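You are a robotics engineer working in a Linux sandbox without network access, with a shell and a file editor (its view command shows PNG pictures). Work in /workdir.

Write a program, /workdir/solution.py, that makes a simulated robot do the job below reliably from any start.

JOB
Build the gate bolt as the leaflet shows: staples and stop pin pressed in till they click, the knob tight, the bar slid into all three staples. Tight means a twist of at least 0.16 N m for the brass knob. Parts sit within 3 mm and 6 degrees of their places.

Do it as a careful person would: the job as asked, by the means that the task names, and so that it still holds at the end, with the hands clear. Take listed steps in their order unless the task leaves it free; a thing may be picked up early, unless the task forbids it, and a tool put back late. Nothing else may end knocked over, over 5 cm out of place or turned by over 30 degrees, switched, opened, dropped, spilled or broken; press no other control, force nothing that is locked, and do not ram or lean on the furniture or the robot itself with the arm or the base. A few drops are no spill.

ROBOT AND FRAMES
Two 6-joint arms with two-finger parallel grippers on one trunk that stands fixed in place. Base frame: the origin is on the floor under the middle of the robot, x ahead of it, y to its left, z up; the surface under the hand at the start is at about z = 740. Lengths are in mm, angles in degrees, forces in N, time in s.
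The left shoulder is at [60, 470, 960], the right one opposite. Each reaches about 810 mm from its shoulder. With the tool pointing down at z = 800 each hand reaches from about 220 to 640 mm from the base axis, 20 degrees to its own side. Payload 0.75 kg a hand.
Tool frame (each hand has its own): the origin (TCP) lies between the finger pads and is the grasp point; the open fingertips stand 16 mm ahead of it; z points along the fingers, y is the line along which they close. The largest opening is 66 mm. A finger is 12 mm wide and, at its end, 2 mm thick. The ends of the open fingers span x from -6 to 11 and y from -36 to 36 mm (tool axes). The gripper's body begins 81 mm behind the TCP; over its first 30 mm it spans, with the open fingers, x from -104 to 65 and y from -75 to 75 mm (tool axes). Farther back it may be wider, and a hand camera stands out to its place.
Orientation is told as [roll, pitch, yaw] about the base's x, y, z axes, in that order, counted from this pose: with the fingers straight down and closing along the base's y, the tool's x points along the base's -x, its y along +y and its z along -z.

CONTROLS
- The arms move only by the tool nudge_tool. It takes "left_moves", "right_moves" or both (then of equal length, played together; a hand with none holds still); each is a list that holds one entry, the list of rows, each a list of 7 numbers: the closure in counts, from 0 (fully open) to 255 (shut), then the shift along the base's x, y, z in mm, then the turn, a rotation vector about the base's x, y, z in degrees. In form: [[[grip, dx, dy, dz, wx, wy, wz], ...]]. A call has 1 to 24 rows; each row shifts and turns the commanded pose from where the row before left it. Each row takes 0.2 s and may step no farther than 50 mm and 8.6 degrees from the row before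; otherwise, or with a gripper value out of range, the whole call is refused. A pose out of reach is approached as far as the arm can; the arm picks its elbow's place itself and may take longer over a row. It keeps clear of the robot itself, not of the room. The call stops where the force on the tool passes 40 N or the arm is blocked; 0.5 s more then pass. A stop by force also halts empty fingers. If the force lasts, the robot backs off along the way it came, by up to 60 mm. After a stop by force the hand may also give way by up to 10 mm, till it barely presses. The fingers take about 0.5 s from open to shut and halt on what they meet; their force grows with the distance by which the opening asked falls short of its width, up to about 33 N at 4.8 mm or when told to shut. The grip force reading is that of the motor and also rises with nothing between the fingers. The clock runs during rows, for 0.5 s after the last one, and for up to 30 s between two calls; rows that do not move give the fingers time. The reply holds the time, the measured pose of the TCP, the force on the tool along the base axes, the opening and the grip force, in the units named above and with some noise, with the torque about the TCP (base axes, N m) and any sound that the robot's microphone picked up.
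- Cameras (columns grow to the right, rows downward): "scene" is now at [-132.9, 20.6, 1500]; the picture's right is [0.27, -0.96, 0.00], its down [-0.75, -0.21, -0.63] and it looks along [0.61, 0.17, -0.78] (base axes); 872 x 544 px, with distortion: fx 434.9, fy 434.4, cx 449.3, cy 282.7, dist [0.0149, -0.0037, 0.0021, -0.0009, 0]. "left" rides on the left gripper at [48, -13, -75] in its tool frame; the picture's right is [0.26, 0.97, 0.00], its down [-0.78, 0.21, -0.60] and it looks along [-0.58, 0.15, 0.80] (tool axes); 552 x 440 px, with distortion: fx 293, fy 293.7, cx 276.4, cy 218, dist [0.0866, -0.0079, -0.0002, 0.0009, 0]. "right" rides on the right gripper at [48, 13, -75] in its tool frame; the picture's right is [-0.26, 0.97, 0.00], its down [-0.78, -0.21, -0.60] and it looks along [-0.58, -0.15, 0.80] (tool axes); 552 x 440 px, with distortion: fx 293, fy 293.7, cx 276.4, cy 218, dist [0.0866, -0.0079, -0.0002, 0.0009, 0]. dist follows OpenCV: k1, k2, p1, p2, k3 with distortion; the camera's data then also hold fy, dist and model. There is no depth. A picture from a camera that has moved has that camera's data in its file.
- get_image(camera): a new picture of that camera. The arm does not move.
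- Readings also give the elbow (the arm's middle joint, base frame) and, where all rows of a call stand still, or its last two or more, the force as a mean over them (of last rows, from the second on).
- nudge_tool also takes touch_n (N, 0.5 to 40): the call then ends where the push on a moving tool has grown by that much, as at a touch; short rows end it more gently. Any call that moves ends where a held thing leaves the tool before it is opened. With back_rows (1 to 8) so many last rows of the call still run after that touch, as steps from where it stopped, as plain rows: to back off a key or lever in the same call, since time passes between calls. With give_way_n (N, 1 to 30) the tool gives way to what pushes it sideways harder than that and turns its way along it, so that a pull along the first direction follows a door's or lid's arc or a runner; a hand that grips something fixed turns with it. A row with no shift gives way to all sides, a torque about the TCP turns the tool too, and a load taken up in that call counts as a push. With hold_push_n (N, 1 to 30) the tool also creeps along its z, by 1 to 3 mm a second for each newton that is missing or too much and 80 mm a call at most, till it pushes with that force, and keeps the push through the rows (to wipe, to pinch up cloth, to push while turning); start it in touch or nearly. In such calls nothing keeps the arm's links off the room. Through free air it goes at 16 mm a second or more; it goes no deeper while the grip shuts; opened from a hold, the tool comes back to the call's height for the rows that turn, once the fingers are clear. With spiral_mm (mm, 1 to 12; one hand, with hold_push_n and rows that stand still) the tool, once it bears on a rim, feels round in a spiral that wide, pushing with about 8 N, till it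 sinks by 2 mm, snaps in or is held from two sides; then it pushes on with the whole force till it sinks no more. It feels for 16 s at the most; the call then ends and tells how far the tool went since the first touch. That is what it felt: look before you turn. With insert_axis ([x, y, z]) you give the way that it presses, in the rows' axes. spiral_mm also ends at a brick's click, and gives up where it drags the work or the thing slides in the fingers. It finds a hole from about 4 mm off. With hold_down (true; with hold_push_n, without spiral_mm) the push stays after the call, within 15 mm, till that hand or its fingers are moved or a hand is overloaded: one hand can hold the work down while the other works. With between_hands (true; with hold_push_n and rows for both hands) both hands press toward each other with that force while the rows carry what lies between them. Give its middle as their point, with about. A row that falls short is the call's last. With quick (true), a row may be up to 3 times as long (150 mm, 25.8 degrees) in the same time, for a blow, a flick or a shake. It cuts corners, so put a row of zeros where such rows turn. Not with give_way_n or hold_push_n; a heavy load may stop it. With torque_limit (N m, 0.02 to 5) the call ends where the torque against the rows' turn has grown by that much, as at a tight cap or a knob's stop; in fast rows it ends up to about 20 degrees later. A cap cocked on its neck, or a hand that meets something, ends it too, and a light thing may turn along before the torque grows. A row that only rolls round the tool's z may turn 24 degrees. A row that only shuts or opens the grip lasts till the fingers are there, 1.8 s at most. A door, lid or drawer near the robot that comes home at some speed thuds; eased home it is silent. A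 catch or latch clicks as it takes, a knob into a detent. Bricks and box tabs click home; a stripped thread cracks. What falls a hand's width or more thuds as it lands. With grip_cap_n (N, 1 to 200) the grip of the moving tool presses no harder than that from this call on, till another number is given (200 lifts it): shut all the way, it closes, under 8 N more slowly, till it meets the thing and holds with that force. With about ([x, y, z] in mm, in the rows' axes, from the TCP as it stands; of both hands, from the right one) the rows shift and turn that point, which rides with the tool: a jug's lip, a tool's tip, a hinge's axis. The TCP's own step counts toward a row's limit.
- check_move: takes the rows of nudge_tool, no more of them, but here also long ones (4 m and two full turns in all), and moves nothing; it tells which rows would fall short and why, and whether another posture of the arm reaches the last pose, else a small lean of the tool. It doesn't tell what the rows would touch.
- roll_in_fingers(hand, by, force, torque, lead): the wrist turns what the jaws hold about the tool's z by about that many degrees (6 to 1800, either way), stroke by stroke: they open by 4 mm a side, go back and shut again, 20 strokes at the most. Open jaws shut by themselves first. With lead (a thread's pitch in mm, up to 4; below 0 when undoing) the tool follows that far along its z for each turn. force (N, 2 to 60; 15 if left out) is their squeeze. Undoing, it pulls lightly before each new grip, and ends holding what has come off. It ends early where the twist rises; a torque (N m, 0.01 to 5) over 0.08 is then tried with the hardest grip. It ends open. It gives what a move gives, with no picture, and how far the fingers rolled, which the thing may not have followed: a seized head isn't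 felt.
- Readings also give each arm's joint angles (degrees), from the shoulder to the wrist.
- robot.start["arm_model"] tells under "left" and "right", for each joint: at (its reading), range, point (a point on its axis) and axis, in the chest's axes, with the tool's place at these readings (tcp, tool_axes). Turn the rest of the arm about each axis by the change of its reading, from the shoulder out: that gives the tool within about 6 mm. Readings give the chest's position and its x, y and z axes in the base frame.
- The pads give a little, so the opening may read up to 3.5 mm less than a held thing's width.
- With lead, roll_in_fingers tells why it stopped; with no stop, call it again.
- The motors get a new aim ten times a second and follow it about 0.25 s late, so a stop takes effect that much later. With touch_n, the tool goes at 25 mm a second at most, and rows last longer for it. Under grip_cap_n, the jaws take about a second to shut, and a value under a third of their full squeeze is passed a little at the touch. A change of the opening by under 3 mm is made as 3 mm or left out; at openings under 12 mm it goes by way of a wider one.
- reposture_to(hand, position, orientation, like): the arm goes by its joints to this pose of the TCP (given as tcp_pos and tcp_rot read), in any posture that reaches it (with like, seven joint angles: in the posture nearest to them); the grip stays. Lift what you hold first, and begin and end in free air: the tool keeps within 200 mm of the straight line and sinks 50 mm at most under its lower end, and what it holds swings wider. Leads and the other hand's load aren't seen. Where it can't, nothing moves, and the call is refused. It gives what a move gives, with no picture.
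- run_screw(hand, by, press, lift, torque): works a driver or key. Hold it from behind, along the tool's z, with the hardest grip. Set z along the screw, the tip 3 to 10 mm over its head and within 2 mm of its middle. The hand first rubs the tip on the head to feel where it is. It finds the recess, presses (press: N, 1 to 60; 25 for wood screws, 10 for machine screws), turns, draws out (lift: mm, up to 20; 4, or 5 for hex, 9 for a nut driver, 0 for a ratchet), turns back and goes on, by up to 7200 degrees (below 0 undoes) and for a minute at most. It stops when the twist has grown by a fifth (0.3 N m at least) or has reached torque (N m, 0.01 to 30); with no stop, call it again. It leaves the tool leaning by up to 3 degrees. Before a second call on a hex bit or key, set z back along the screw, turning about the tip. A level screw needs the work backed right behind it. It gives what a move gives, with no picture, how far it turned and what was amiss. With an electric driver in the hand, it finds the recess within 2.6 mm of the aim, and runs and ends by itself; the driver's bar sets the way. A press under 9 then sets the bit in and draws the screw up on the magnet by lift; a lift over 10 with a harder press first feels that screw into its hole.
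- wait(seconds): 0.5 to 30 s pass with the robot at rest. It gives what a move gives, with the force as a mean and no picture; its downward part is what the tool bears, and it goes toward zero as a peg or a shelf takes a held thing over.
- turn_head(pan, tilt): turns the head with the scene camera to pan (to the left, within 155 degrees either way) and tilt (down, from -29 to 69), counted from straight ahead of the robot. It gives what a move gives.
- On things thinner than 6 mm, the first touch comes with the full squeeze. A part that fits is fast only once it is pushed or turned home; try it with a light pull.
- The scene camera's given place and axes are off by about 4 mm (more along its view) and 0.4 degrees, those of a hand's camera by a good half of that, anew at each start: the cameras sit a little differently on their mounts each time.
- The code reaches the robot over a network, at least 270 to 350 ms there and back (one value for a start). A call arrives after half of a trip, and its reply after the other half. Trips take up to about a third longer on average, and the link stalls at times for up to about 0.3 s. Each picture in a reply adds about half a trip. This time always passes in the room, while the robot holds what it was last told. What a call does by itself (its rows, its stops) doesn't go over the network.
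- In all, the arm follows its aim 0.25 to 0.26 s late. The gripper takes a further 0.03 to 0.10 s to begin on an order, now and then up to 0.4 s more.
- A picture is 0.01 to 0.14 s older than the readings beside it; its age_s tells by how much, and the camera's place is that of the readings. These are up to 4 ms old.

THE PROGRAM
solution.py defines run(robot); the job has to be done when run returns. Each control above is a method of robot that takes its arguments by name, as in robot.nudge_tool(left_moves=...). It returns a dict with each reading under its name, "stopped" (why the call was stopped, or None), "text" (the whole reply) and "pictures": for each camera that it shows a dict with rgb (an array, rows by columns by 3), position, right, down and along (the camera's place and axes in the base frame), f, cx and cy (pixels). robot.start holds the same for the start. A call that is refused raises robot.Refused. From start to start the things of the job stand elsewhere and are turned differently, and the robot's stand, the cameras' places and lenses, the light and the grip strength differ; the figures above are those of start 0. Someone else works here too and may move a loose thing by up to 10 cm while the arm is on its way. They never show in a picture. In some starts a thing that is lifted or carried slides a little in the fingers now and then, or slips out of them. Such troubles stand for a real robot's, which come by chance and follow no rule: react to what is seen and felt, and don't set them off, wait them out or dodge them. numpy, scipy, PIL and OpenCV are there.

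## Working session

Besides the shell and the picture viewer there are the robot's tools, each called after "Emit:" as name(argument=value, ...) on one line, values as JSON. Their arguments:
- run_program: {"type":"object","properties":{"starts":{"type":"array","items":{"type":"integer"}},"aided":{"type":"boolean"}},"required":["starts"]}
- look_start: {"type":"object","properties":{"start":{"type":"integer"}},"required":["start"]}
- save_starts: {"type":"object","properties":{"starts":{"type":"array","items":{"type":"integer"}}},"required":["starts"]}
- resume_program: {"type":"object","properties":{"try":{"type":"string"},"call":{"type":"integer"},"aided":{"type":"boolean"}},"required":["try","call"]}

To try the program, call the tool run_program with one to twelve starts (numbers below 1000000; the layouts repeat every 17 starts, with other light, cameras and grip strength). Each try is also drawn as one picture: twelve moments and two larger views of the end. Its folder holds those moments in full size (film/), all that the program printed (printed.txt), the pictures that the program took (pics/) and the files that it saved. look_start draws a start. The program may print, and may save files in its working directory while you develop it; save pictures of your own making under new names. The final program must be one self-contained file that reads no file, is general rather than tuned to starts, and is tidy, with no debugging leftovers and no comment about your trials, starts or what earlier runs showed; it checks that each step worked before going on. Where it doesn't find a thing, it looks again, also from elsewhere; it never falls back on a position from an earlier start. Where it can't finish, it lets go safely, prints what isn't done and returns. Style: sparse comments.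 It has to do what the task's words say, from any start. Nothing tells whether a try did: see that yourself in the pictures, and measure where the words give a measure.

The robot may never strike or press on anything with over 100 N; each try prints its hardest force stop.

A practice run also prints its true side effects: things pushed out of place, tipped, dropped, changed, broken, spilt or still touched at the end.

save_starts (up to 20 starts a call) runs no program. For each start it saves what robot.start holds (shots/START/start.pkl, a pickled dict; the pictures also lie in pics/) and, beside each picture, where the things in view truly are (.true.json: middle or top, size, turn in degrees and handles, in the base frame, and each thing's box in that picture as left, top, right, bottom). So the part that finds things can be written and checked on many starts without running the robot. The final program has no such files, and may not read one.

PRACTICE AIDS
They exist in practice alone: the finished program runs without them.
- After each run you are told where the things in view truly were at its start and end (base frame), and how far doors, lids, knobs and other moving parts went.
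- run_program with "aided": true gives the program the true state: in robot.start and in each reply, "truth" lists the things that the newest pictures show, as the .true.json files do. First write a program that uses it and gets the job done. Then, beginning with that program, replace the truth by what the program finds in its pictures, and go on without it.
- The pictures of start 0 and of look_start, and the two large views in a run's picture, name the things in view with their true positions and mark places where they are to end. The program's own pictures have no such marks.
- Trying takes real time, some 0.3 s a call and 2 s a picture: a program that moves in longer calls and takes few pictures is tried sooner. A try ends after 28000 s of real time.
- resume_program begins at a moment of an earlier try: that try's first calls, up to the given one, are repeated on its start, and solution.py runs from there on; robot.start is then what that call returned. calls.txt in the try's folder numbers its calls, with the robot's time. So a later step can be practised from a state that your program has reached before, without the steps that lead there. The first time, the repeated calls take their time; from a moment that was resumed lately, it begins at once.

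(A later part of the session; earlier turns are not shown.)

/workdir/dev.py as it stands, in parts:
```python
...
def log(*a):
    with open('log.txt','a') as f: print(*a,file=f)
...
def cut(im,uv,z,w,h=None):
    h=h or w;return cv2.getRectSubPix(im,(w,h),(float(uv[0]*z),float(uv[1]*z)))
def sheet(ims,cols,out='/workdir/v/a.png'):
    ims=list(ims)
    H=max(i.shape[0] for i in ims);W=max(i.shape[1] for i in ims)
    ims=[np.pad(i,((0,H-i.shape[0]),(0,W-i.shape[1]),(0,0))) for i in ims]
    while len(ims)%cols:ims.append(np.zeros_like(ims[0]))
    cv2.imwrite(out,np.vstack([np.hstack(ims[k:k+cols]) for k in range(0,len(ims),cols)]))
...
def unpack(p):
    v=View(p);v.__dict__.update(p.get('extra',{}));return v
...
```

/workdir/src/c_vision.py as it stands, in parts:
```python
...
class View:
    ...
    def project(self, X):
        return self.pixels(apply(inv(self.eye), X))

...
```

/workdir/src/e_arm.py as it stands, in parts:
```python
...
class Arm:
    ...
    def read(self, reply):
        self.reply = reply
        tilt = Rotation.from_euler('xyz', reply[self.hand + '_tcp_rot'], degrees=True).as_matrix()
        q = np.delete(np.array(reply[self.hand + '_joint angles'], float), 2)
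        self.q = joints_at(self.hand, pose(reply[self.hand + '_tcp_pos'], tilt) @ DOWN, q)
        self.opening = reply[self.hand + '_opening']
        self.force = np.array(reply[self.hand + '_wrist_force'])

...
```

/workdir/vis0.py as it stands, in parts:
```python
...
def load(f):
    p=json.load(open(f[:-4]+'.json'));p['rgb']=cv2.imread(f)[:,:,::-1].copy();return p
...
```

```bash
cd /workdir; ls; wc -l src/*.py dev.py solution.py; cat src/a_geom.py src/b_shapes.py
```

```text
__pycache__
arm1.py
ba.py
crop.py
dev.py
kin.py
lib0.py
mont.py
pics
plot.py
runs
shots
solution.py
src
start0
t1.pkl
t1.py
t2.pkl
t2.py
t3.pkl
t3.py
t4.py
v
vis0.py
vis1.py
  139 src/a_geom.py
   23 src/b_shapes.py
  182 src/c_vision.py
   79 src/d_calib.py
   92 src/e_arm.py
   28 dev.py
   45 solution.py
  588 total
import collections
import copy
import itertools

import cv2
import numpy as np
from numpy.linalg import inv, norm, solve
from scipy.spatial.transform import Rotation

RAD = np.pi / 180
EX, EY, EZ = np.eye(3)
TABLE = 740.0


# Poses are 4x4 matrices; lengths in mm, angles in degrees.

def rot(v):
    return cv2.Rodrigues(np.asarray(v, float) * RAD)[0]


def rotvec(R):
    s = np.array([R[2, 1] - R[1, 2], R[0, 2] - R[2, 0], R[1, 0] - R[0, 1]]) / 2
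    c, n = (R[0, 0] + R[1, 1] + R[2, 2] - 1) / 2, norm(s)
    if c < -0.99:
        return Rotation.from_matrix(R[:3, :3]).as_rotvec() / RAD
    return s * (np.arctan2(n, c) / n if n > 1e-12 else 1) / RAD


def pose(p=(0, 0, 0), r=(0, 0, 0)):
    M = np.eye(4)
    M[:3, :3] = r if np.ndim(r) == 2 else rot(r)
    M[:3, 3] = p
    return M


def turn(x=0, y=0, z=0):
    return pose(r=(x, y, z))


def shift(x=0, y=0, z=0):
    return pose((x, y, z))


def twist(x):
    return pose(x[:3], x[3:])


def untwist(M):
    return np.r_[M[:3, 3], rotvec(M)]


def apply(M, X):
    return np.asarray(X, float) @ M[:3, :3].T + M[:3, 3]


def skew(v):
    return np.array([[0, -v[2], v[1]], [v[2], 0, -v[0]], [-v[1], v[0], 0]])


def adjoint(M):
    A = np.zeros((6, 6))
    A[:3, :3] = A[3:, 3:] = M[:3, :3]
    A[:3, 3:] = skew(M[:3, 3]) @ M[:3, :3] * RAD
    return A


def heading(v):
    return np.arctan2(v[1], v[0]) / RAD


def wrap(a, period=360):
    return (a + period / 2) % period - period / 2


def angle(a, b):
    return np.arccos(np.clip(a @ b / norm(a) / norm(b), -1, 1)) / RAD


def gap(A, B):
    return norm(A[:3, 3] - B[:3, 3]), norm(rotvec(A[:3, :3].T @ B[:3, :3]))


def between(A, B, t):
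    return pose(A[:3, 3] + t * (B[:3, 3] - A[:3, 3]), rot(t * rotvec(B[:3, :3] @ A[:3, :3].T)) @ A[:3, :3])


SIDE = {'left': -1, 'right': 1}
DOWN = turn(y=180)
UPPER, FORE, HAND = np.hypot(60, 300), 300.0, 199.7
CRANK = np.arctan2(60, 300) / RAD
FLANGE = pose((HAND, 0, 0), (0, 90, 0))
MOUNT = {'left': twist([47.7, -12.6, -75.25, -31.15, -23.99, 72.42]),
         'right': twist([47.7, 12.6, -75.25, -25.68, -33.36, 100.8])}


def shoulder(hand):
    return np.array([60, -470.0 * SIDE[hand], 960])


def forward(hand, q):
    """The tool's pose, and the point and axis of each joint."""
    s = SIDE[hand]
    M, points, axes = np.eye(4), [], []
    links = (shoulder(hand), (0, 0, 0), (60, 0, 300), (FORE, 0, 0), (0, 0, 0), (0, 0, 0))
    for link, axis, a in zip(links, (s * EZ, EY, EY, s * EX, EY, s * EX), q - np.array([0, 0, 90, 0, 0, 0])):
        M = M @ pose(link, axis * a)
        points.append(M[:3, 3])
        axes.append(M[:3, :3] @ axis)
    return M @ FLANGE, np.array(points), np.array(axes)


def jacobian(hand, q):
    M, points, axes = forward(hand, q)
    return np.c_[np.cross(axes, M[:3, 3] - points) * RAD, axes].T


def inverse(hand, M):
    s = SIDE[hand]
    w = M[:3, 3] - HAND * M[:3, 2] - shoulder(hand)
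    d = norm(w)
    if not 60 < d < UPPER + FORE:
        return None
    waist = heading(w)
    lift = np.arctan2(w[2], np.hypot(w[0], w[1])) + np.arccos((UPPER ** 2 + d * d - FORE ** 2) / (2 * UPPER * d))
    q1 = 90 - lift / RAD - CRANK
    q2 = 180 - np.arccos((UPPER ** 2 + FORE ** 2 - d * d) / (2 * UPPER * FORE)) / RAD + CRANK
    R = (rot(EZ * waist) @ rot(EY * (q1 + q2 - 90))).T @ M[:3, :3] @ FLANGE[:3, :3].T
    return np.array([s * waist, q1, q2, s * np.arctan2(R[1, 0], -R[2, 0]) / RAD,
                     np.arccos(np.clip(R[0, 0], -1, 1)) / RAD, s * np.arctan2(R[0, 1], R[0, 2]) / RAD])


def joints_at(hand, M, q):
    """The joint angles near q that give the pose M."""
    scale = np.array([1, 1, 1, 3, 3, 3])
    for _ in range(3):
        A, J = forward(hand, q)[0], jacobian(hand, q) * scale[:, None]
        miss = np.r_[M[:3, 3] - A[:3, 3], rotvec(M[:3, :3] @ A[:3, :3].T)] * scale
        q = q + solve(J.T @ J + 0.01 * np.eye(6), J.T @ miss)
    return q


# A shape is a list of convex pieces: (corner points, material).

def box(x0, x1, y0, y1, z0, z1):
    return np.array(list(itertools.product((x0, x1), (y0, y1), (z0, z1))), float)


def lathe(x, y, profile, n=16):
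    a = np.arange(n) * 2 * np.pi / n
    return np.array([[x + r * np.cos(t), y + r * np.sin(t), z] for r, z in profile for t in a])


def placed(shape, M):
    return [(apply(M, X), material) for X, material in shape]


BOARD_H = 28.0
PIN_X, STAPLE_X, LEG_Y = -125.0, (-55.0, 35.0, 102.0), 12.6
PEG_X, PEG_Y = (-73.0, 53.0, 85.0, 119.0), 19.0
BOARD = ([(box(-150, 150, -58, 58, -26.8, 0), 'wood'), (lathe(PIN_X, 0, [(3.1, 0)]), 'hole')]
         + [(lathe(x, y, [(2.62, 0)]), 'hole') for x in STAPLE_X for y in (-LEG_Y, LEG_Y)]
         + [(lathe(x, y, [(3, 0), (3, 4.7), (1.3, 8.6)]), 'metal') for x in PEG_X for y in (-PEG_Y, PEG_Y)])
```

```bash
cd /workdir; cat src/c_vision.py src/d_calib.py
```

```text
UNMIX = inv(np.array([[-0.14, 0.33], [-0.17, -0.42]]))


class View:
    """A picture, its material maps and its camera. `eye` is the camera's pose in the frame that fits refer to."""

    def __init__(self, picture):
        self.rgb = picture['rgb']
        u, _, vt = np.linalg.svd(np.array([picture['right'], picture['down'], picture['along']], float).T)
        self.told = self.eye = pose(picture['position'], u @ vt)
        self.K = np.array([[picture['f'], 0, picture['cx']], [0, picture.get('fy', picture['f']), picture['cy']], [0, 0, 1]])
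        self.dist = np.array(picture.get('dist', np.zeros(5)), float)
        self.size = self.rgb.shape[:2]
        self.hidden = np.zeros(self.size, np.uint8)
        image = cv2.GaussianBlur(self.rgb.astype(np.float32), (0, 0), 0.8)
        level = image.mean(2)
        dark, dim = np.percentile(level[::3, ::3], (2, 18))
        grey = image[level <= dim][::5]
        self.image = (image / np.median(grey / (grey.mean(1, keepdims=True) + 1e-3), 0)).astype(np.float32)
        log = np.log(np.maximum(self.image - 0.55 * dark, 0.2 * dark + 1))
        red, blue, light = log[..., 0] - log[..., 1], log[..., 2] - log[..., 1], log.mean(2)
        green = np.clip(UNMIX[0, 0] * red + UNMIX[0, 1] * blue, 0, 1.2)
        wood = np.clip(UNMIX[1, 0] * red + UNMIX[1, 1] * blue, 0, 1.2)
        metal = np.clip(1 - green - wood, 0, 1)
        maps = {'green': green, 'wood': np.minimum(wood, 1), 'steel': metal, 'metal': metal - 0.6 * light,
                'hole': 0.4 * metal - 1.2 * light, 'brass': np.clip(-blue - 0.3, 0, 0.6) * 1.6, 'light': light}
        self.maps = {name: m.astype(np.float32) for name, m in maps.items()}

    def seen_from(self, eye):
        view = copy.copy(self)
        view.eye = eye
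        return view

    def pixels(self, X):
        x, y = X[..., 0] / X[..., 2], X[..., 1] / X[..., 2]
        k1, k2, p1, p2, k3 = self.dist
        r = np.minimum(x * x + y * y, 3)
        f = 1 + r * (k1 + r * (k2 + r * k3))
        return np.stack([(x * f + 2 * p1 * x * y + p2 * (r + 2 * x * x)) * self.K[0, 0] + self.K[0, 2],
                         (y * f + 2 * p2 * x * y + p1 * (r + 2 * y * y)) * self.K[1, 1] + self.K[1, 2]], -1)

    def project(self, X):
        return self.pixels(apply(inv(self.eye), X))

    def on_level(self, uv, z):
        n = cv2.undistortPoints(np.array(uv, float).reshape(-1, 1, 2), self.K, self.dist)[:, 0]
        rays = np.c_[n, np.ones(len(n))] @ self.eye[:3, :3].T
        return self.eye[:3, 3] + rays * ((z - self.eye[2, 3]) / rays[:, 2])[:, None]

    def rim(self, X, spacing=3.0):
        """Points along the outline of a convex piece: in the camera's frame, as pixels, and their outward normals."""
        X = apply(inv(self.eye), X)
        front = X[:, 2] >= 12
        if not front.any():
            return None
        if not front.all():
            a, b = X[front][:, None], X[~front][None]
            X = np.r_[X[front], (a + (b - a) * ((a[..., 2] - 12) / (a[..., 2] - b[..., 2]))[..., None]).reshape(-1, 3)]
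        flat = X[:, :2] / X[:, 2:]
        hull = cv2.convexHull(flat.astype(np.float32), returnPoints=False)[:, 0]
        if len(hull) < 3:
            return None
        after = np.r_[hull[1:], hull[0]]
        length = norm(flat[after] - flat[hull], axis=1) * self.K[0, 0] + 1e-9
        ends = np.r_[0, np.cumsum(length)]
        count = int(np.clip(ends[-1] / spacing, 10, 900))
        along = (np.arange(count) + 0.5) * ends[-1] / count
        i = np.searchsorted(ends, along) - 1
        a, b, t = X[hull[i]], X[after[i]], (along - ends[i]) / length[i]
        t = t * a[:, 2] / (t * a[:, 2] + (1 - t) * b[:, 2])
        points = a + (b - a) * t[:, None]
        uv = self.pixels(points)
        tangent = self.pixels(points + 0.002 * (b - a)) - uv
        tangent /= norm(tangent, axis=1, keepdims=True) + 1e-12
        return points, uv, tangent[:, ::-1] * [1, -1]

    def mask(self, shape, grow=0):
        mask = np.zeros(self.size, np.uint8)
        for X, _ in shape:
            rim = self.rim(X, 2.0)
            if rim:
                paint(mask, rim[1])
        return cv2.dilate(mask, np.ones((2 * grow + 1,) * 2, np.uint8)) if grow else mask

    def without(self, shape, grow=2):
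        view = copy.copy(self)
        view.hidden = self.hidden | self.mask(shape, grow)
        return view

    def outline(self, shape):
        """The points of a shape's outline that can show as edges, and the piece that each belongs to."""
        rims = [(k, m, self.rim(X, 6.0 if m == 'wood' else 3.0)) for k, (X, m) in enumerate(shape)]
        rims = [r for r in rims if r[2]]
        masks = {}
        for _, material, rim in rims:
            paint(masks.setdefault(material, np.zeros(self.size, np.uint8)), rim[1])
        found = [(np.zeros((0, 3)), np.zeros((0, 2)), np.zeros((0, 2)), np.zeros(0, int))]
        for k, material, (points, uv, normal) in rims:
            outside = uv + 2 * normal
            bad = covered(masks[material], outside) | covered(self.hidden, uv) | covered(self.hidden, outside)
            bad |= norm(points[:, :2], axis=1) > 1.25 * points[:, 2]
            if 'wood' in masks and 'metal' in masks and material != 'metal':
                bad |= covered(masks['metal'], uv)
            found.append((points[~bad], uv[~bad], normal[~bad], np.full((~bad).sum(), k)))
        return [np.concatenate(column) for column in zip(*found)]

    def edges(self, materials, uv, normal, reach):
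        """How far along its normal each outline point finds its edge, and how strong that is."""
        step = 0.5 if reach < 8 else 1.0
        half = int(round(1.5 / step))
        pad = half + int(3 / step)
        along = np.arange(-int(reach / step) - pad, int(reach / step) + pad + 1) * step
        grid = uv[:, None] + normal[:, None] * along[:, None]
        profile = np.zeros(grid.shape[:2], np.float32)
        for material in set(materials):
            profile[materials == material] = sample(self.maps[material], grid[materials == material])
        drop = profile[:, pad - half:-pad - half] - profile[:, pad + half:-pad + half]
        best = np.argmax(np.minimum(drop, 0.5 + 0.2 * drop) * np.exp(-0.5 * (along[pad:-pad] / reach) ** 2), 1)
        rows = np.arange(len(best))
        strength, best = drop[rows, best], best + pad
        if step == 1:
            return along[best], strength
        colour = sample(self.image, grid)[rows[:, None], best[:, None] + np.arange(-6, 7)]
        change = colour[:, 9:12].mean(1) - colour[:, 1:4].mean(1)
        slope = np.einsum('nkc,nc->nk', colour[:, 2:] - colour[:, :-2], change)
        k = np.argmax(slope[:, 1:-1] * np.exp(-0.5 * (np.arange(-4, 5) / 5) ** 2), 1) + 1
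        a, b, c = slope[rows, k - 1], slope[rows, k], slope[rows, k + 1]
        return along[best] + step * (k - 5 + np.clip(0.5 * (a - c) / np.minimum(a - 2 * b + c, -1e-6), -1, 1)), strength


def sample(image, uv):
    uv = uv.astype(np.float32)
    return cv2.remap(image, uv[..., 0], uv[..., 1], cv2.INTER_LINEAR, borderMode=cv2.BORDER_REPLICATE)


def paint(mask, uv):
    cv2.fillPoly(mask, [np.round(np.clip(uv, -3000, 3000) * 8).astype(np.int32)], 1, shift=3)


def covered(mask, uv):
    height, width = mask.shape
    u, v = np.round(uv).astype(int).T
    return (u < 2) | (u > width - 3) | (v < 2) | (v > height - 3) | (mask[v.clip(0, height - 1), u.clip(0, width - 1)] > 0)


def nudged(M, x):
    return pose(M[:3, 3] + x[:3], rot(x[3:]) @ M[:3, :3])


Fit = collections.namedtuple('Fit', 'pose score count weight detail')
WIDE, NEAR, FINE = (30, 20, 12, 7, 5, 3, 2), (12, 7, 5, 3, 2), (5, 3, 2)


def fit(views, shape, guess, spread, reaches=NEAR, start=None):
    """Aligns a shape's outline with the edges in the views. `spread` is the doubt about the guess: shifts, then turns."""
    M = guess if start is None else start
    prior = np.diag(1 / np.square(spread)) if np.ndim(spread) == 1 else inv(spread)
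    materials = np.array([material for _, material in shape])
    for reach in reaches:
        rows = []
        for view in views:
            points, uv, normal, piece = view.outline(placed(shape, M))
            if len(points):
                pull = np.stack([((view.pixels(points + 0.01 * e) - uv) * normal).sum(1) * 100 for e in np.eye(3)], 1)
                pull = pull @ view.eye[:3, :3].T
                lever = apply(view.eye, points) - M[:3, 3]
                rows.append((np.c_[pull, np.cross(lever, pull) * RAD], *view.edges(materials[piece], uv, normal, reach), piece, points))
        if sum(len(row[1]) for row in rows) < 8:
            return Fit(M, 0.0, 0, np.zeros((6, 6)), None)
        J, offset, strength, piece, points = [np.concatenate(column) for column in zip(*rows)]
        trust = np.clip((strength - 0.08) / 0.25, 0, 1)
        moved, x = np.r_[M[:3, 3] - guess[:3, 3], rotvec(M[:3, :3] @ guess[:3, :3].T)], np.zeros(6)
        for scale in np.maximum(reach * np.array([1.5, 1, 0.6, 0.4, 0.4]), 0.8):
            w = trust / (1 + ((offset - J @ x) / scale) ** 2) ** 2 / max(scale, 1.5) ** 2
            weight = (J.T * w) @ J
            x = solve(weight + prior, (J.T * w) @ offset - prior @ moved)
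        M = nudged(M, x)
    miss = offset - J @ x
    return Fit(M, float(np.mean(trust * (abs(miss) < 1.2))), len(miss), weight,
               dict(J=J, miss=miss, w=w, piece=piece, points=points, good=trust * (abs(miss) < 1.2)))


ARM_DOUBT = np.array([1.5, 0.6, 0.7, 4, 2, 2.5] + [2, 2, 2.5, 0.3, 0.3, 0.3] + [3, 3, 3, 0.3, 0.3, 0.4])
HEAD_DOUBT = np.array([4, 4, 8, 0.5, 0.5, 0.5])
ON_TABLE = np.array([60, 60, 0.3, 0.05, 0.05, 20])
SIGHT_NOISE = np.diag([0.35, 0.35, 0.35, 0.08, 0.08, 0.08]) ** 2


class Calibration:
    """Joint zeros, camera mounts and arm bases, estimated together from all sightings of things that lie still."""

    def __init__(self):
        self.where = {'left': slice(0, 18), 'right': slice(18, 36), 'scene': slice(36, 42)}
        self.doubt = np.r_[ARM_DOUBT, ARM_DOUBT, HEAD_DOUBT]
        self.x = np.zeros(42)
        self.cov = np.diag(self.doubt ** 2)
        self.marks, self.sightings, self.mounts = [], [], []

    def of(self, camera):
        return self.x[self.where[camera]]

    def base(self, hand):
        S = pose(shoulder(hand))
        return S @ twist(self.of(hand)[12:]) @ inv(S)

    def mount(self, hand):
        return MOUNT[hand] @ twist(self.of(hand)[6:12])

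    def eye(self, camera, state):
        """The camera's true pose for its joint angles or told pose, and how that twists with the calibration."""
        if camera == 'scene':
            E = state @ twist(self.of(camera))
            return E, adjoint(E)
        M, points, axes = forward(camera, state + self.of(camera)[:6])
        E = self.base(camera) @ M @ self.mount(camera)
        return E, np.c_[np.c_[np.cross(points, axes) * RAD, axes].T, adjoint(E), adjoint(pose(shoulder(camera)))]

    def new_mark(self, M):
        self.marks.append(M)
        self.x = np.r_[self.x, np.zeros(6)]
        self.doubt = np.r_[self.doubt, ON_TABLE]
        self.cov = np.block([[self.cov, np.zeros((len(self.cov), 6))], [np.zeros((6, len(self.cov))), np.diag(ON_TABLE ** 2)]])
        return len(self.marks) - 1

    def mark(self, k):
        return self.marks[k] @ twist(self.x[42 + 6 * k:48 + 6 * k])

    def link(self, camera, state, k):
        E, J = self.eye(camera, state)
        M = self.mark(k)
        row = np.zeros((6, len(self.x)))
        row[:, self.where[camera]] = -adjoint(inv(M)) @ J
        row[:, 42 + 6 * k:48 + 6 * k] = np.eye(6)
        return inv(E) @ M, row

    def expect(self, view, k):
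        """The covariance of where mark k appears in this view, as shifts and turns along the room's axes."""
        row = self.link(view.camera, view.state, k)[1]
        A = adjoint(pose(r=self.mark(k)[:3, :3]))
        return A @ (row @ self.cov @ row.T + SIGHT_NOISE) @ A.T

    def add(self, view, k, found):
        A = adjoint(pose(r=found.pose[:3, :3]))
        noise = inv(A.T @ found.weight @ A + 1e-6 * np.eye(6)) + SIGHT_NOISE
        self.sightings.append((view.camera, view.state, k, inv(view.eye) @ found.pose, inv(noise)))
        self.update()

    def update(self):
        for turn_ in range(4):
            H = np.diag(1 / self.doubt ** 2)
            g = H @ self.x
            for camera, state, k, seen, weight in self.sightings:
                expected, row = self.link(camera, state, k)
                miss = untwist(inv(seen) @ expected)
                w = weight / (1 + miss @ weight @ miss / 25 if turn_ > 1 else 1)
                H += row.T @ w @ row
                g += row.T @ w @ miss
            self.cov = inv(H)
            self.x = self.x - self.cov @ g
```

```bash
cd /workdir; cat src/e_arm.py dev.py solution.py
```

```text
SLACK = np.array([0.33, 0.9, 0.5, 0.15, 0.15, 0.35])


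class Arm:
    """One arm. Poses given to it and taken from it are true poses, corrected by its calibration."""

    def __init__(self, robot, hand, cal):
        self.robot, self.hand, self.cal = robot, hand, cal
        self.grip = 0
        self.read(robot.start)
        self.aim = self.q.copy()

    def read(self, reply):
        self.reply = reply
        tilt = Rotation.from_euler('xyz', reply[self.hand + '_tcp_rot'], degrees=True).as_matrix()
        q = np.delete(np.array(reply[self.hand + '_joint angles'], float), 2)
        self.q = joints_at(self.hand, pose(reply[self.hand + '_tcp_pos'], tilt) @ DOWN, q)
        self.opening = reply[self.hand + '_opening']
        self.force = np.array(reply[self.hand + '_wrist_force'])

    @property
    def tool(self):
        return self.pose_at(self.q)

    def pose_at(self, q):
        return self.cal.base(self.hand) @ forward(self.hand, q + self.cal.of(self.hand)[:6])[0]

    def solve(self, M):
        q = inverse(self.hand, inv(self.cal.base(self.hand)) @ M)
        return None if q is None else q - self.cal.of(self.hand)[:6]

    def look(self):
        view = View(self.robot.get_image(camera=self.hand)['pictures'][self.hand])
        view.camera, view.state = self.hand, joints_at(self.hand, view.told @ inv(MOUNT[self.hand]), self.q)
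        view.eye = self.cal.eye(self.hand, view.state)[0]
        view.opening = self.opening
        return view

    def slack(self, q):
        _, points, _ = forward(self.hand, q)
        reach = norm((points[3] - points[0])[:2])
        return SLACK * [1, 0.2 + 0.8 * reach / 480, 1, 1, 1, 1]

    def send(self, aims, still=0, **options):
        poses = [forward(self.hand, q)[0] for q in [self.aim] + list(aims)]
        steps = [np.r_[b[:3, 3] - a[:3, 3], rotvec(b[:3, :3] @ a[:3, :3].T)] for a, b in zip(poses, poses[1:])]
        rows = [[float(self.grip)] + [round(float(x), 3) for x in step] for step in steps + [np.zeros(6)] * still]
        for k in range(0, len(rows), 24):
            reply = self.robot.nudge_tool(**{self.hand + '_moves': [rows[k:k + 24]]}, **options)
            if reply['stopped']:
                break
        self.read(reply)
        if reply['stopped']:
            self.aim = self.q.copy()
        elif len(aims):
            self.aim = aims[-1]
        return reply['stopped']

    def follow(self, path, share=0.7, **options):
        """Each joint is led by its friction slack while it moves, and unloaded at the end."""
        slack = self.slack(path[-1]) * share
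        lead, last, aims = np.zeros(6), self.q, []
        for q in path:
            step = q - last
            lead = lead + np.clip(abs(step) / 0.05, 0, 1) ** 2 * (np.sign(step) * slack - lead)
            aims.append(q + lead)
            last = q
        stopped = self.send(aims + [aims[-1]] * 2 + [path[-1]], **options)
        self.aim = self.q.copy()
        return stopped

    def line(self, M, step=25, swing=5):
        A = self.tool
        far, turned = gap(A, M)
        n = int(np.ceil(max(far / step, turned / swing, 1)))
        path = [self.solve(between(A, M, t)) for t in np.arange(1, n + 1) / n]
        if any(q is None for q in path):
            raise Trouble('out of reach')
        return list(np.unwrap([self.q] + path, axis=0, period=360)[1:])

    def sweep(self, q1, q0=None, step=35, swing=6.5):
        q0 = self.q if q0 is None else q0
        poses = [forward(self.hand, q0 + (q1 - q0) * t)[0] for t in np.linspace(0, 1, 9)]
        rate = max(max(far / step, turned / swing) for far, turned in map(gap, poses, poses[1:]))
        n = int(np.ceil(max(8 * rate, 1)))
        return [q0 + (q1 - q0) * t for t in np.arange(1, n + 1) / n]


class Trouble(Exception):
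    pass
import sys,pickle,glob,time,json,os
for _f in sorted(glob.glob('/workdir/src/*.py')): exec(compile(open(_f).read(),_f,'exec'))
np.set_printoptions(precision=2,suppress=True,linewidth=170)
def log(*a):
    with open('log.txt','a') as f: print(*a,file=f)
def draw(v,shape,z=2,im=None,col=(0,0,255)):
    if im is None:im=cv2.resize((255*(v.rgb[:,:,::-1]/255)**.75).astype(np.uint8),None,fx=z,fy=z,interpolation=cv2.INTER_CUBIC)
    for u in v.outline(shape)[1]:cv2.circle(im,tuple(np.round(((u+.5)*z-.5)*8).astype(int)),5,col,-1,cv2.LINE_AA,3)
    return im
def cut(im,uv,z,w,h=None):
    h=h or w;return cv2.getRectSubPix(im,(w,h),(float(uv[0]*z),float(uv[1]*z)))
def sheet(ims,cols,out='/workdir/v/a.png'):
    ims=list(ims)
    H=max(i.shape[0] for i in ims);W=max(i.shape[1] for i in ims)
    ims=[np.pad(i,((0,H-i.shape[0]),(0,W-i.shape[1]),(0,0))) for i in ims]
    while len(ims)%cols:ims.append(np.zeros_like(ims[0]))
    cv2.imwrite(out,np.vstack([np.hstack(ims[k:k+cols]) for k in range(0,len(ims),cols)]))
def pack(v):
    return dict(rgb=v.rgb,position=v.told[:3,3],right=v.told[:3,0],down=v.told[:3,1],along=v.told[:3,2],f=v.K[0,0],fy=v.K[1,1],cx=v.K[0,2],cy=v.K[1,2],dist=v.dist,extra={k:getattr(v,k) for k in ('camera','state','eye','opening') if hasattr(v,k)})
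def unpack(p):
    v=View(p);v.__dict__.update(p.get('extra',{}));return v
def roughmask(v):
    m=((v.maps['steel']>.6)&(v.maps['light']<np.percentile(v.maps['light'],2)+1.1)).astype(np.uint8);t=np.zeros_like(m)
    for poly in ([(0,110),(180,110),(180,170),(20,440),(0,440)],[(320,195),(335,162),(380,165),(552,260),(552,440),(380,440)]):
        p=np.array(poly)
        if v.camera=='right':p=p*[-1,1]+[552,0]
        cv2.fillPoly(t,[p],1)
    v.hidden=cv2.dilate(m&t,np.ones((7,7),np.uint8));return v
exec(open('/workdir/dev.py').read())
def lookpose(h,t,dist,R,up):
    c=MOUNT[h][:3,3];d=-c/norm(c)+[up,0,0];d/=norm(d)
    return pose(np.array(t)-R@(c+d*dist),R)
def run(robot):
    out=[];rng=np.random.default_rng(1);cal=Calibration()
    A={h:Arm(robot,h,cal) for h in SIDE}
    def park(a):a.follow(a.sweep(a.solve(shift(250,-480*SIDE[a.hand],1050)@DOWN)))
    for a in A.values():park(a)
    r=robot.get_image(camera='scene');v=View(r['pictures']['scene']);v.camera='scene';v.state=v.told;truth=r['truth'];out.append(('scene',pack(v),truth))
    B=[t for t in truth if t['name']=='oak show board'][0]
    f=max((fit([v],BOARD,pose([*B['centre'][:2],768],(0,0,B['yaw']+d)),[20,20,20,1,1,5]) for d in(0,180)),key=lambda f:f.score)
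    k=cal.new_mark(pose([*B['centre'][:2],768],(0,0,heading(f.pose[:,0]))));cal.add(v,k,f)
    def goto(a,t,d0,d1,up=.3):
        for _ in range(300):
            R=(turn(z=rng.uniform(-110,110))@turn(x=rng.uniform(-15,15))@turn(y=rng.uniform(-30,40))@DOWN)[:3,:3]
            M=lookpose(a.hand,t,rng.uniform(d0,d1),R,rng.uniform(0,up));q=a.solve(M)
            pts=apply(M,[[0,35,16],[0,-35,16],[65,0,-80],[-104,0,-90]])
            if q is None or q[2]<40 or not 20<q[4]<115 or abs(q[5])>160 or pts[:,2].min()<795 or pts[:,0].max()>650:continue
            up_=a.solve(shift(z=50)@a.tool);q1=a.solve(shift(z=50)@M)
            if up_ is None or q1 is None or min(a.pose_at(x)[2,3] for x in a.sweep(q1,up_))<840:continue
            a.follow(a.sweep(up_)+a.sweep(q1,up_)+a.sweep(q,q1));return True
    for h,a in A.items():
        for i in range(10):
            if not goto(a,apply(cal.mark(k),[rng.uniform(-80,80),0,0]),180,300,.6):continue
            v=roughmask(a.look());C=cal.expect(v,k);best=None
            for j in range(14):
                f=fit([v],BOARD,cal.mark(k),[30,30,30,8,8,8],WIDE,nudged(cal.mark(k),rng.multivariate_normal(np.zeros(6),C)*(j>0)))
                if best is None or f.score>best.score:best=f
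                if best.score>.85:break
            log(h,best.score,untwist(inv(cal.mark(k))@best.pose),np.sqrt(np.diag(C)))
            if best.score>.75:cal.add(v,k,best)
            out.append(('board',pack(v),None))
        log(cal.of(h))
        for t in truth:
            if t['name'] in('oak show board','leaflet') or (t['centre'][1]>-20)!=(h=='left'):continue
            big=max(t['size'])>100
            for i in range(6):
                if goto(a,t['centre'],*((170,260,.7) if big else (110,170,.5))):out.append((t['name'],pack(a.look()),t))
        a.follow(a.sweep(a.solve(shift(z=60)@a.tool)))
        a.follow(a.sweep(a.solve(shift(500,-520*SIDE[h]+(0 if h=='left' else 130),860)@turn(y=25)@DOWN)))
        for g in (0,50,100,150,200,230,255):
            a.grip=g;a.send([],still=4);log(g,a.opening);out.append(('fingers',pack(a.look()),None))
        a.grip=0;park(a)
    pickle.dump((out,cal.x,cal.marks),open('log.pkl','wb'))
```

View /workdir/start0/pics/000_scene.png

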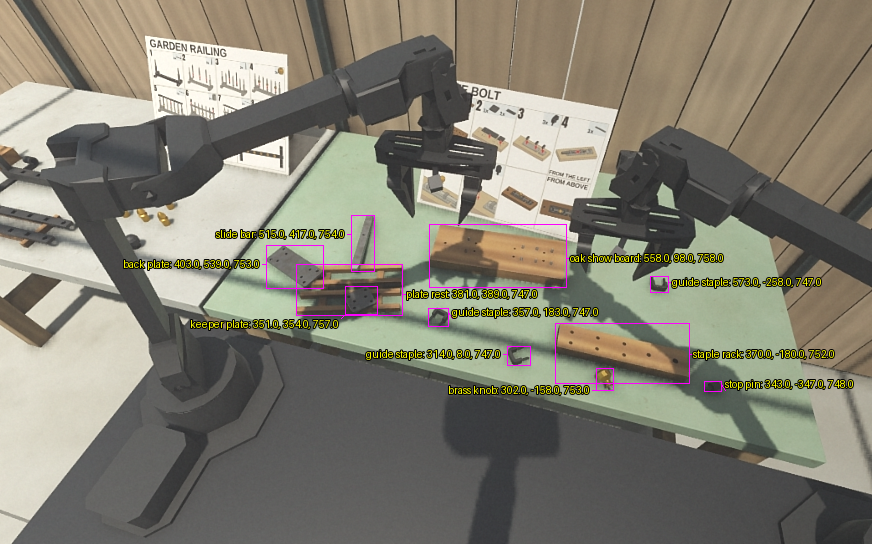

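```bash
cd /workdir; cat > t5.py <<'E'
exec(open('/workdir/dev.py').read())
out,x,marks=pickle.load(open('runs/008_start11/log.pkl','rb'))
for i,(n,p,t) in enumerate(out): print(i,n,p['extra'].get('camera'),p['extra'].get('opening'), t and not isinstance(t,list) and (t['centre'],t.get('yaw')))
print(out[0][2])
E
python t5.py | cut -c1-3000; cat shots/0/pics/*scene.true.json | head -c 5000
```

```text
0 scene scene None False
1 board left 65.9 None
2 board left 65.9 None
3 board left 65.9 None
4 board left 65.9 None
5 board left 65.9 None
6 board left 65.9 None
7 board left 65.9 None
8 board left 65.9 None
9 board left 65.9 None
10 board left 65.9 None
11 back plate left 65.9 ([313.0, 386.0, 756.0], 90.0)
12 back plate left 65.9 ([313.0, 386.0, 756.0], 90.0)
13 back plate left 65.9 ([313.0, 386.0, 756.0], 90.0)
14 back plate left 65.9 ([313.0, 386.0, 756.0], 90.0)
15 back plate left 65.9 ([313.0, 386.0, 756.0], 90.0)
16 back plate left 65.9 ([313.0, 386.0, 756.0], 90.0)
17 keeper plate left 65.9 ([575.0, 420.0, 742.0], 122.0)
18 keeper plate left 65.9 ([575.0, 420.0, 742.0], 122.0)
19 keeper plate left 65.9 ([575.0, 420.0, 742.0], 122.0)
20 keeper plate left 65.9 ([575.0, 420.0, 742.0], 122.0)
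21 keeper plate left 65.9 ([575.0, 420.0, 742.0], 122.0)
22 keeper plate left 65.9 ([575.0, 420.0, 742.0], 122.0)
23 slide bar left 65.9 ([544.0, 295.0, 746.0], -11.0)
24 slide bar left 65.9 ([544.0, 295.0, 746.0], -11.0)
25 slide bar left 65.9 ([544.0, 295.0, 746.0], -11.0)
26 slide bar left 65.9 ([544.0, 295.0, 746.0], -11.0)
27 slide bar left 65.9 ([544.0, 295.0, 746.0], -11.0)
28 slide bar left 65.9 ([544.0, 295.0, 746.0], -11.0)
29 guide staple left 65.9 ([316.0, 46.0, 747.0], 113.0)
30 guide staple left 65.9 ([316.0, 46.0, 747.0], 113.0)
31 guide staple left 65.9 ([316.0, 46.0, 747.0], 113.0)
32 guide staple left 65.9 ([316.0, 46.0, 747.0], 113.0)
33 guide staple left 65.9 ([316.0, 46.0, 747.0], 113.0)
34 guide staple left 65.9 ([316.0, 46.0, 747.0], 113.0)
35 guide staple left 65.9 ([551.0, 35.0, 747.0], 47.0)
36 guide staple left 65.9 ([551.0, 35.0, 747.0], 47.0)
37 guide staple left 65.9 ([551.0, 35.0, 747.0], 47.0)
38 guide staple left 65.9 ([551.0, 35.0, 747.0], 47.0)
39 guide staple left 65.9 ([551.0, 35.0, 747.0], 47.0)
40 guide staple left 65.9 ([551.0, 35.0, 747.0], 47.0)
41 plate rest left 65.9 ([370.0, 390.0, 747.0], -92.0)
42 plate rest left 65.9 ([370.0, 390.0, 747.0], -92.0)
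43 plate rest left 65.9 ([370.0, 390.0, 747.0], -92.0)
44 plate rest left 65.9 ([370.0, 390.0, 747.0], -92.0)
45 plate rest left 65.9 ([370.0, 390.0, 747.0], -92.0)
46 plate rest left 65.9 ([370.0, 390.0, 747.0], -92.0)
47 fingers left 65.9 None
48 fingers left 52.9 None
49 fingers left 39.9 None
50 fingers left 27.1 None
51 fingers left 14.1 None
52 fingers left 6.1 None
53 fingers left 0.0 None
54 board right 65.9 None
55 board right 65.9 None
56 board right 65.9 None
57 board right 65.9 None
58 board right 65.9 None
59 board right 65.9 None
60 board right 65.9 None
61 board right 65.9 None
62 board right 65.9 None
63 board right 65.9 None
64 guide staple right 65.9 ([296.0, -182.0, 747.0], -157.0)
65 guide staple right 65.9 ([296.0, -182.0, 747.0], -157.0)
66 guide staple right 65.9 ([296.0, -182.0, 747.0], -157.0)
67 guide staple right 65.9 ([296.0, -182.0, 747.0], -157.0)
68 guide staple right 65.9 ([296.0, -182.0, 747.0], -157.0)
69 guide staple right 65.9 ([296.0, -182.0, 747.0], -157.0)
70 brass knob right 65.9 ([428.0, -216.0, 753.0], -139.0)
71 brass knob right 65.9 ([428.0, -216.0, 753.0], -139.0)
72 brass knob right 65.9 ([428.0, -216.0, 753.0], -139.0)
73 brass knob right 65.9 ([428.0, -216.0, 753.0], -139.0)
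74 brass knob right 65.9 ([428.0, -216.0, 753.0], -139.0)
75 brass knob right 65.9 ([428.0, -216.0, 753.0], -139.0)
76 stop pin right 65.9 ([303.0, -93.0, 748.0], -118.0)
77 stop pin right 65.9 ([303.0, -93.0, 748.0], -118.0)
78 stop pin right 65.9 ([303.0, -93.0, 748.0], -118.0)
79 stop pin right 65.9 ([303.0, -93.0, 748.0], -118.0)
80 stop pin right 65.9 ([303.0, -93.0, 748.0], -118.0)
81 stop pin right 65.9 ([303.0, -93.0, 748.0], -118.0)
82 staple rack right 65.9 ([370.0, -180.0, 752.0], -90.0)
83 staple rack right 65.9 ([370.0, -180.0, 752.0], -90.0)
84 staple rack right 65.9 ([370.0, -180.0, 752.0], -90.0)
85 staple rack right 65.9 ([370.0, -180.0, 752.0], -90.0)
86 staple rack right 65.9 ([370.0, -180.0, 752.0], -90.0)
87 staple rack right 65.9 ([370.0, -180.0, 752.0], -90.0)
88 fingers right 65.9 None
89 fingers right 52.9 None
90 fingers right 39.9 None
91 fingers right 27.1 None
92 fingers right 14.1 None
93 fingers right 6.1 None
94 fingers right 0.0 None
[{'name': 'oak show board', 'centre': [499.0, 173.0, 758.0], 'size': [300.0, 116.0, 37.0], 'yaw': -174.0, 'tilt': 0, 'foot_top_z': [740.0, 777.0]}, {'name': 'back plate', 'centre': [313.0, 386.0, 756.0], 'size': [150.0, 54.0, 5.0], 'yaw': 90.0, 'tilt': 0, 'foot_top_z': [754.0, 759.0]}, {'name': 'keeper plate', 'centre': [575.0, 420.0, 742.0], 'size': [52.0, 54.0, 5.0], 'yaw': 122.0, 'tilt': 0, 'foot_top_z': [740.0, 745.0]}, {'name': 'slide bar', 'centre': [544.0, 295.0, 746.0], 'size': [190.0, 18.0, 12.0], 'yaw': -11.0, 'tilt': 0, 'foot_top_z': [740.0, 752.0]}, {'name': 'guide staple', 'centre': [296.0, -182.0, 747.0], 'size': [14.0, 32.0, 34.0], 'yaw': -157.0, 'tilt': 90, 'foot_top_z': [740.0, 754.0]}, {'name': 'guide staple', 'centre': [316.0, 46.0, 747.0], 'size': [14.0, 32.0, 34.0], 'yaw': 113.0, 'tilt':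 90, 'foot_top_z': [740.0, 754.0]}, {'name': 'guide staple', 'centre': [551.0, 35.0, 747.0], 'size': [14.0, 32.0, 34.0], 'yaw': 47.0, 'tilt': 90, 'foot_top_z': [740.0, 754.0]}, {'name': 'brass knob', 'centre': [428.0, -216.0, 753.0], 'size': [27.0, 27.0, 40.0], 'yaw': -139.0, 'tilt': 90, 'foot_top_z': [740.0, 767.0]}, {'name': 'stop pin', 'centre': [303.0, -93.0, 748.0], 'size': [16.0, 16.0, 34.0], 'yaw': -118.0, 'tilt': 90, 'foot_top_z': [740.0, 756.0]}, {'name': 'plate rest', 'centre': [370.0, 390.0, 747.0], 'size': [216.0, 124.0, 14.0], 'yaw': -92.0, 'tilt': 0, 'foot_top_z': [740.0, 754.0]}, {'name': 'staple rack', 'centre': [370.0, -180.0, 752.0], 'size': [240.0, 56.0, 24.0], 'yaw': -90.0, 'tilt': 0, 'foot_top_z': [740.0, 764.0]}]
{"time_s": 0.0, "things": [{"name": "oak show board", "centre": [558.0, 98.0, 758.0], "size": [300.0, 116.0, 37.0], "yaw": -86.0, "tilt": 0, "foot_top_z": [740.0, 777.0], "box": [429, 224, 566, 287]}, {"name": "back plate", "centre": [403.0, 539.0, 753.0], "size": [150.0, 54.0, 5.0], "yaw": 66.0, "tilt": 8, "foot_top_z": [740.0, 765.0], "box": [266, 245, 323, 288]}, {"name": "keeper plate", "centre": [351.0, 354.0, 757.0], "size": [52.0, 54.0, 5.0], "yaw": 44.0, "tilt": 0, "foot_top_z": [754.0, 759.0], "box": [345, 286, 377, 314]}, {"name": "slide bar", "centre": [515.0, 417.0, 754.0], "size": [190.0, 18.0, 12.0], "yaw": -168.0, "tilt": 5, "foot_top_z": [740.0, 768.0], "box": [351, 215, 374, 271]}, {"name": "guide staple", "centre": [357.0, 183.0, 747.0], "size": [14.0, 32.0, 34.0], "yaw": 163.0, "tilt": 90, "foot_top_z": [740.0, 754.0], "box": [428, 308, 448, 326]}, {"name": "guide staple", "centre": [573.0, -258.0, 747.0], "size": [14.0, 32.0, 34.0], "yaw": 4.0, "tilt": 90, "foot_top_z": [740.0, 754.0], "box": [650, 276, 668, 292]}, {"name":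 "guide staple", "centre": [314.0, 8.0, 747.0], "size": [14.0, 32.0, 34.0], "yaw": -56.0, "tilt": 90, "foot_top_z": [740.0, 754.0], "box": [507, 346, 530, 365]}, {"name": "brass knob", "centre": [302.0, -158.0, 753.0], "size": [27.0, 27.0, 40.0], "yaw": -145.0, "tilt": 90, "foot_top_z": [740.0, 767.0], "box": [596, 368, 613, 390]}, {"name": "stop pin", "centre": [343.0, -347.0, 748.0], "size": [16.0, 16.0, 34.0], "yaw": -60.0, "tilt": 90, "foot_top_z": [740.0, 756.0], "box": [704, 381, 721, 391]}, {"name": "staple rack", "centre": [370.0, -180.0, 752.0], "size": [240.0, 56.0, 24.0], "yaw": -90.0, "tilt": 0, "foot_top_z": [740.0, 764.0], "box": [555, 323, 689, 383]}, {"name": "plate rest", "centre": [381.0, 389.0, 747.0], "size": [216.0, 124.0, 14.0], "yaw": -72.0, "tilt": 0, "foot_top_z": [740.0, 754.0], "box": [296, 264, 402, 315]}]}
```

```bash
cd /workdir; cat > t5.py <<'E'
exec(open('/workdir/dev.py').read())
out,x,marks=pickle.load(open('runs/008_start11/log.pkl','rb'))
def big(v,z): return cv2.resize((255*(v.rgb[:,:,::-1]/255)**.6).astype(np.uint8),None,fx=z,fy=z,interpolation=cv2.INTER_CUBIC)
ims=[]
for i in range(29,41):
    n,p,t=out[i];v=unpack(p);uv=v.project(np.array(t['centre']))
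    ims.append(cut(big(v,3),uv,3,380))
sheet(ims,4,'v/a.png')
ims=[]
for i in range(70,82):
    n,p,t=out[i];v=unpack(p);uv=v.project(np.array(t['centre']))
    ims.append(cut(big(v,2),uv,2,380))
sheet(ims,4,'v/b.png')
E
python t5.py
```

```text
(no output)
```

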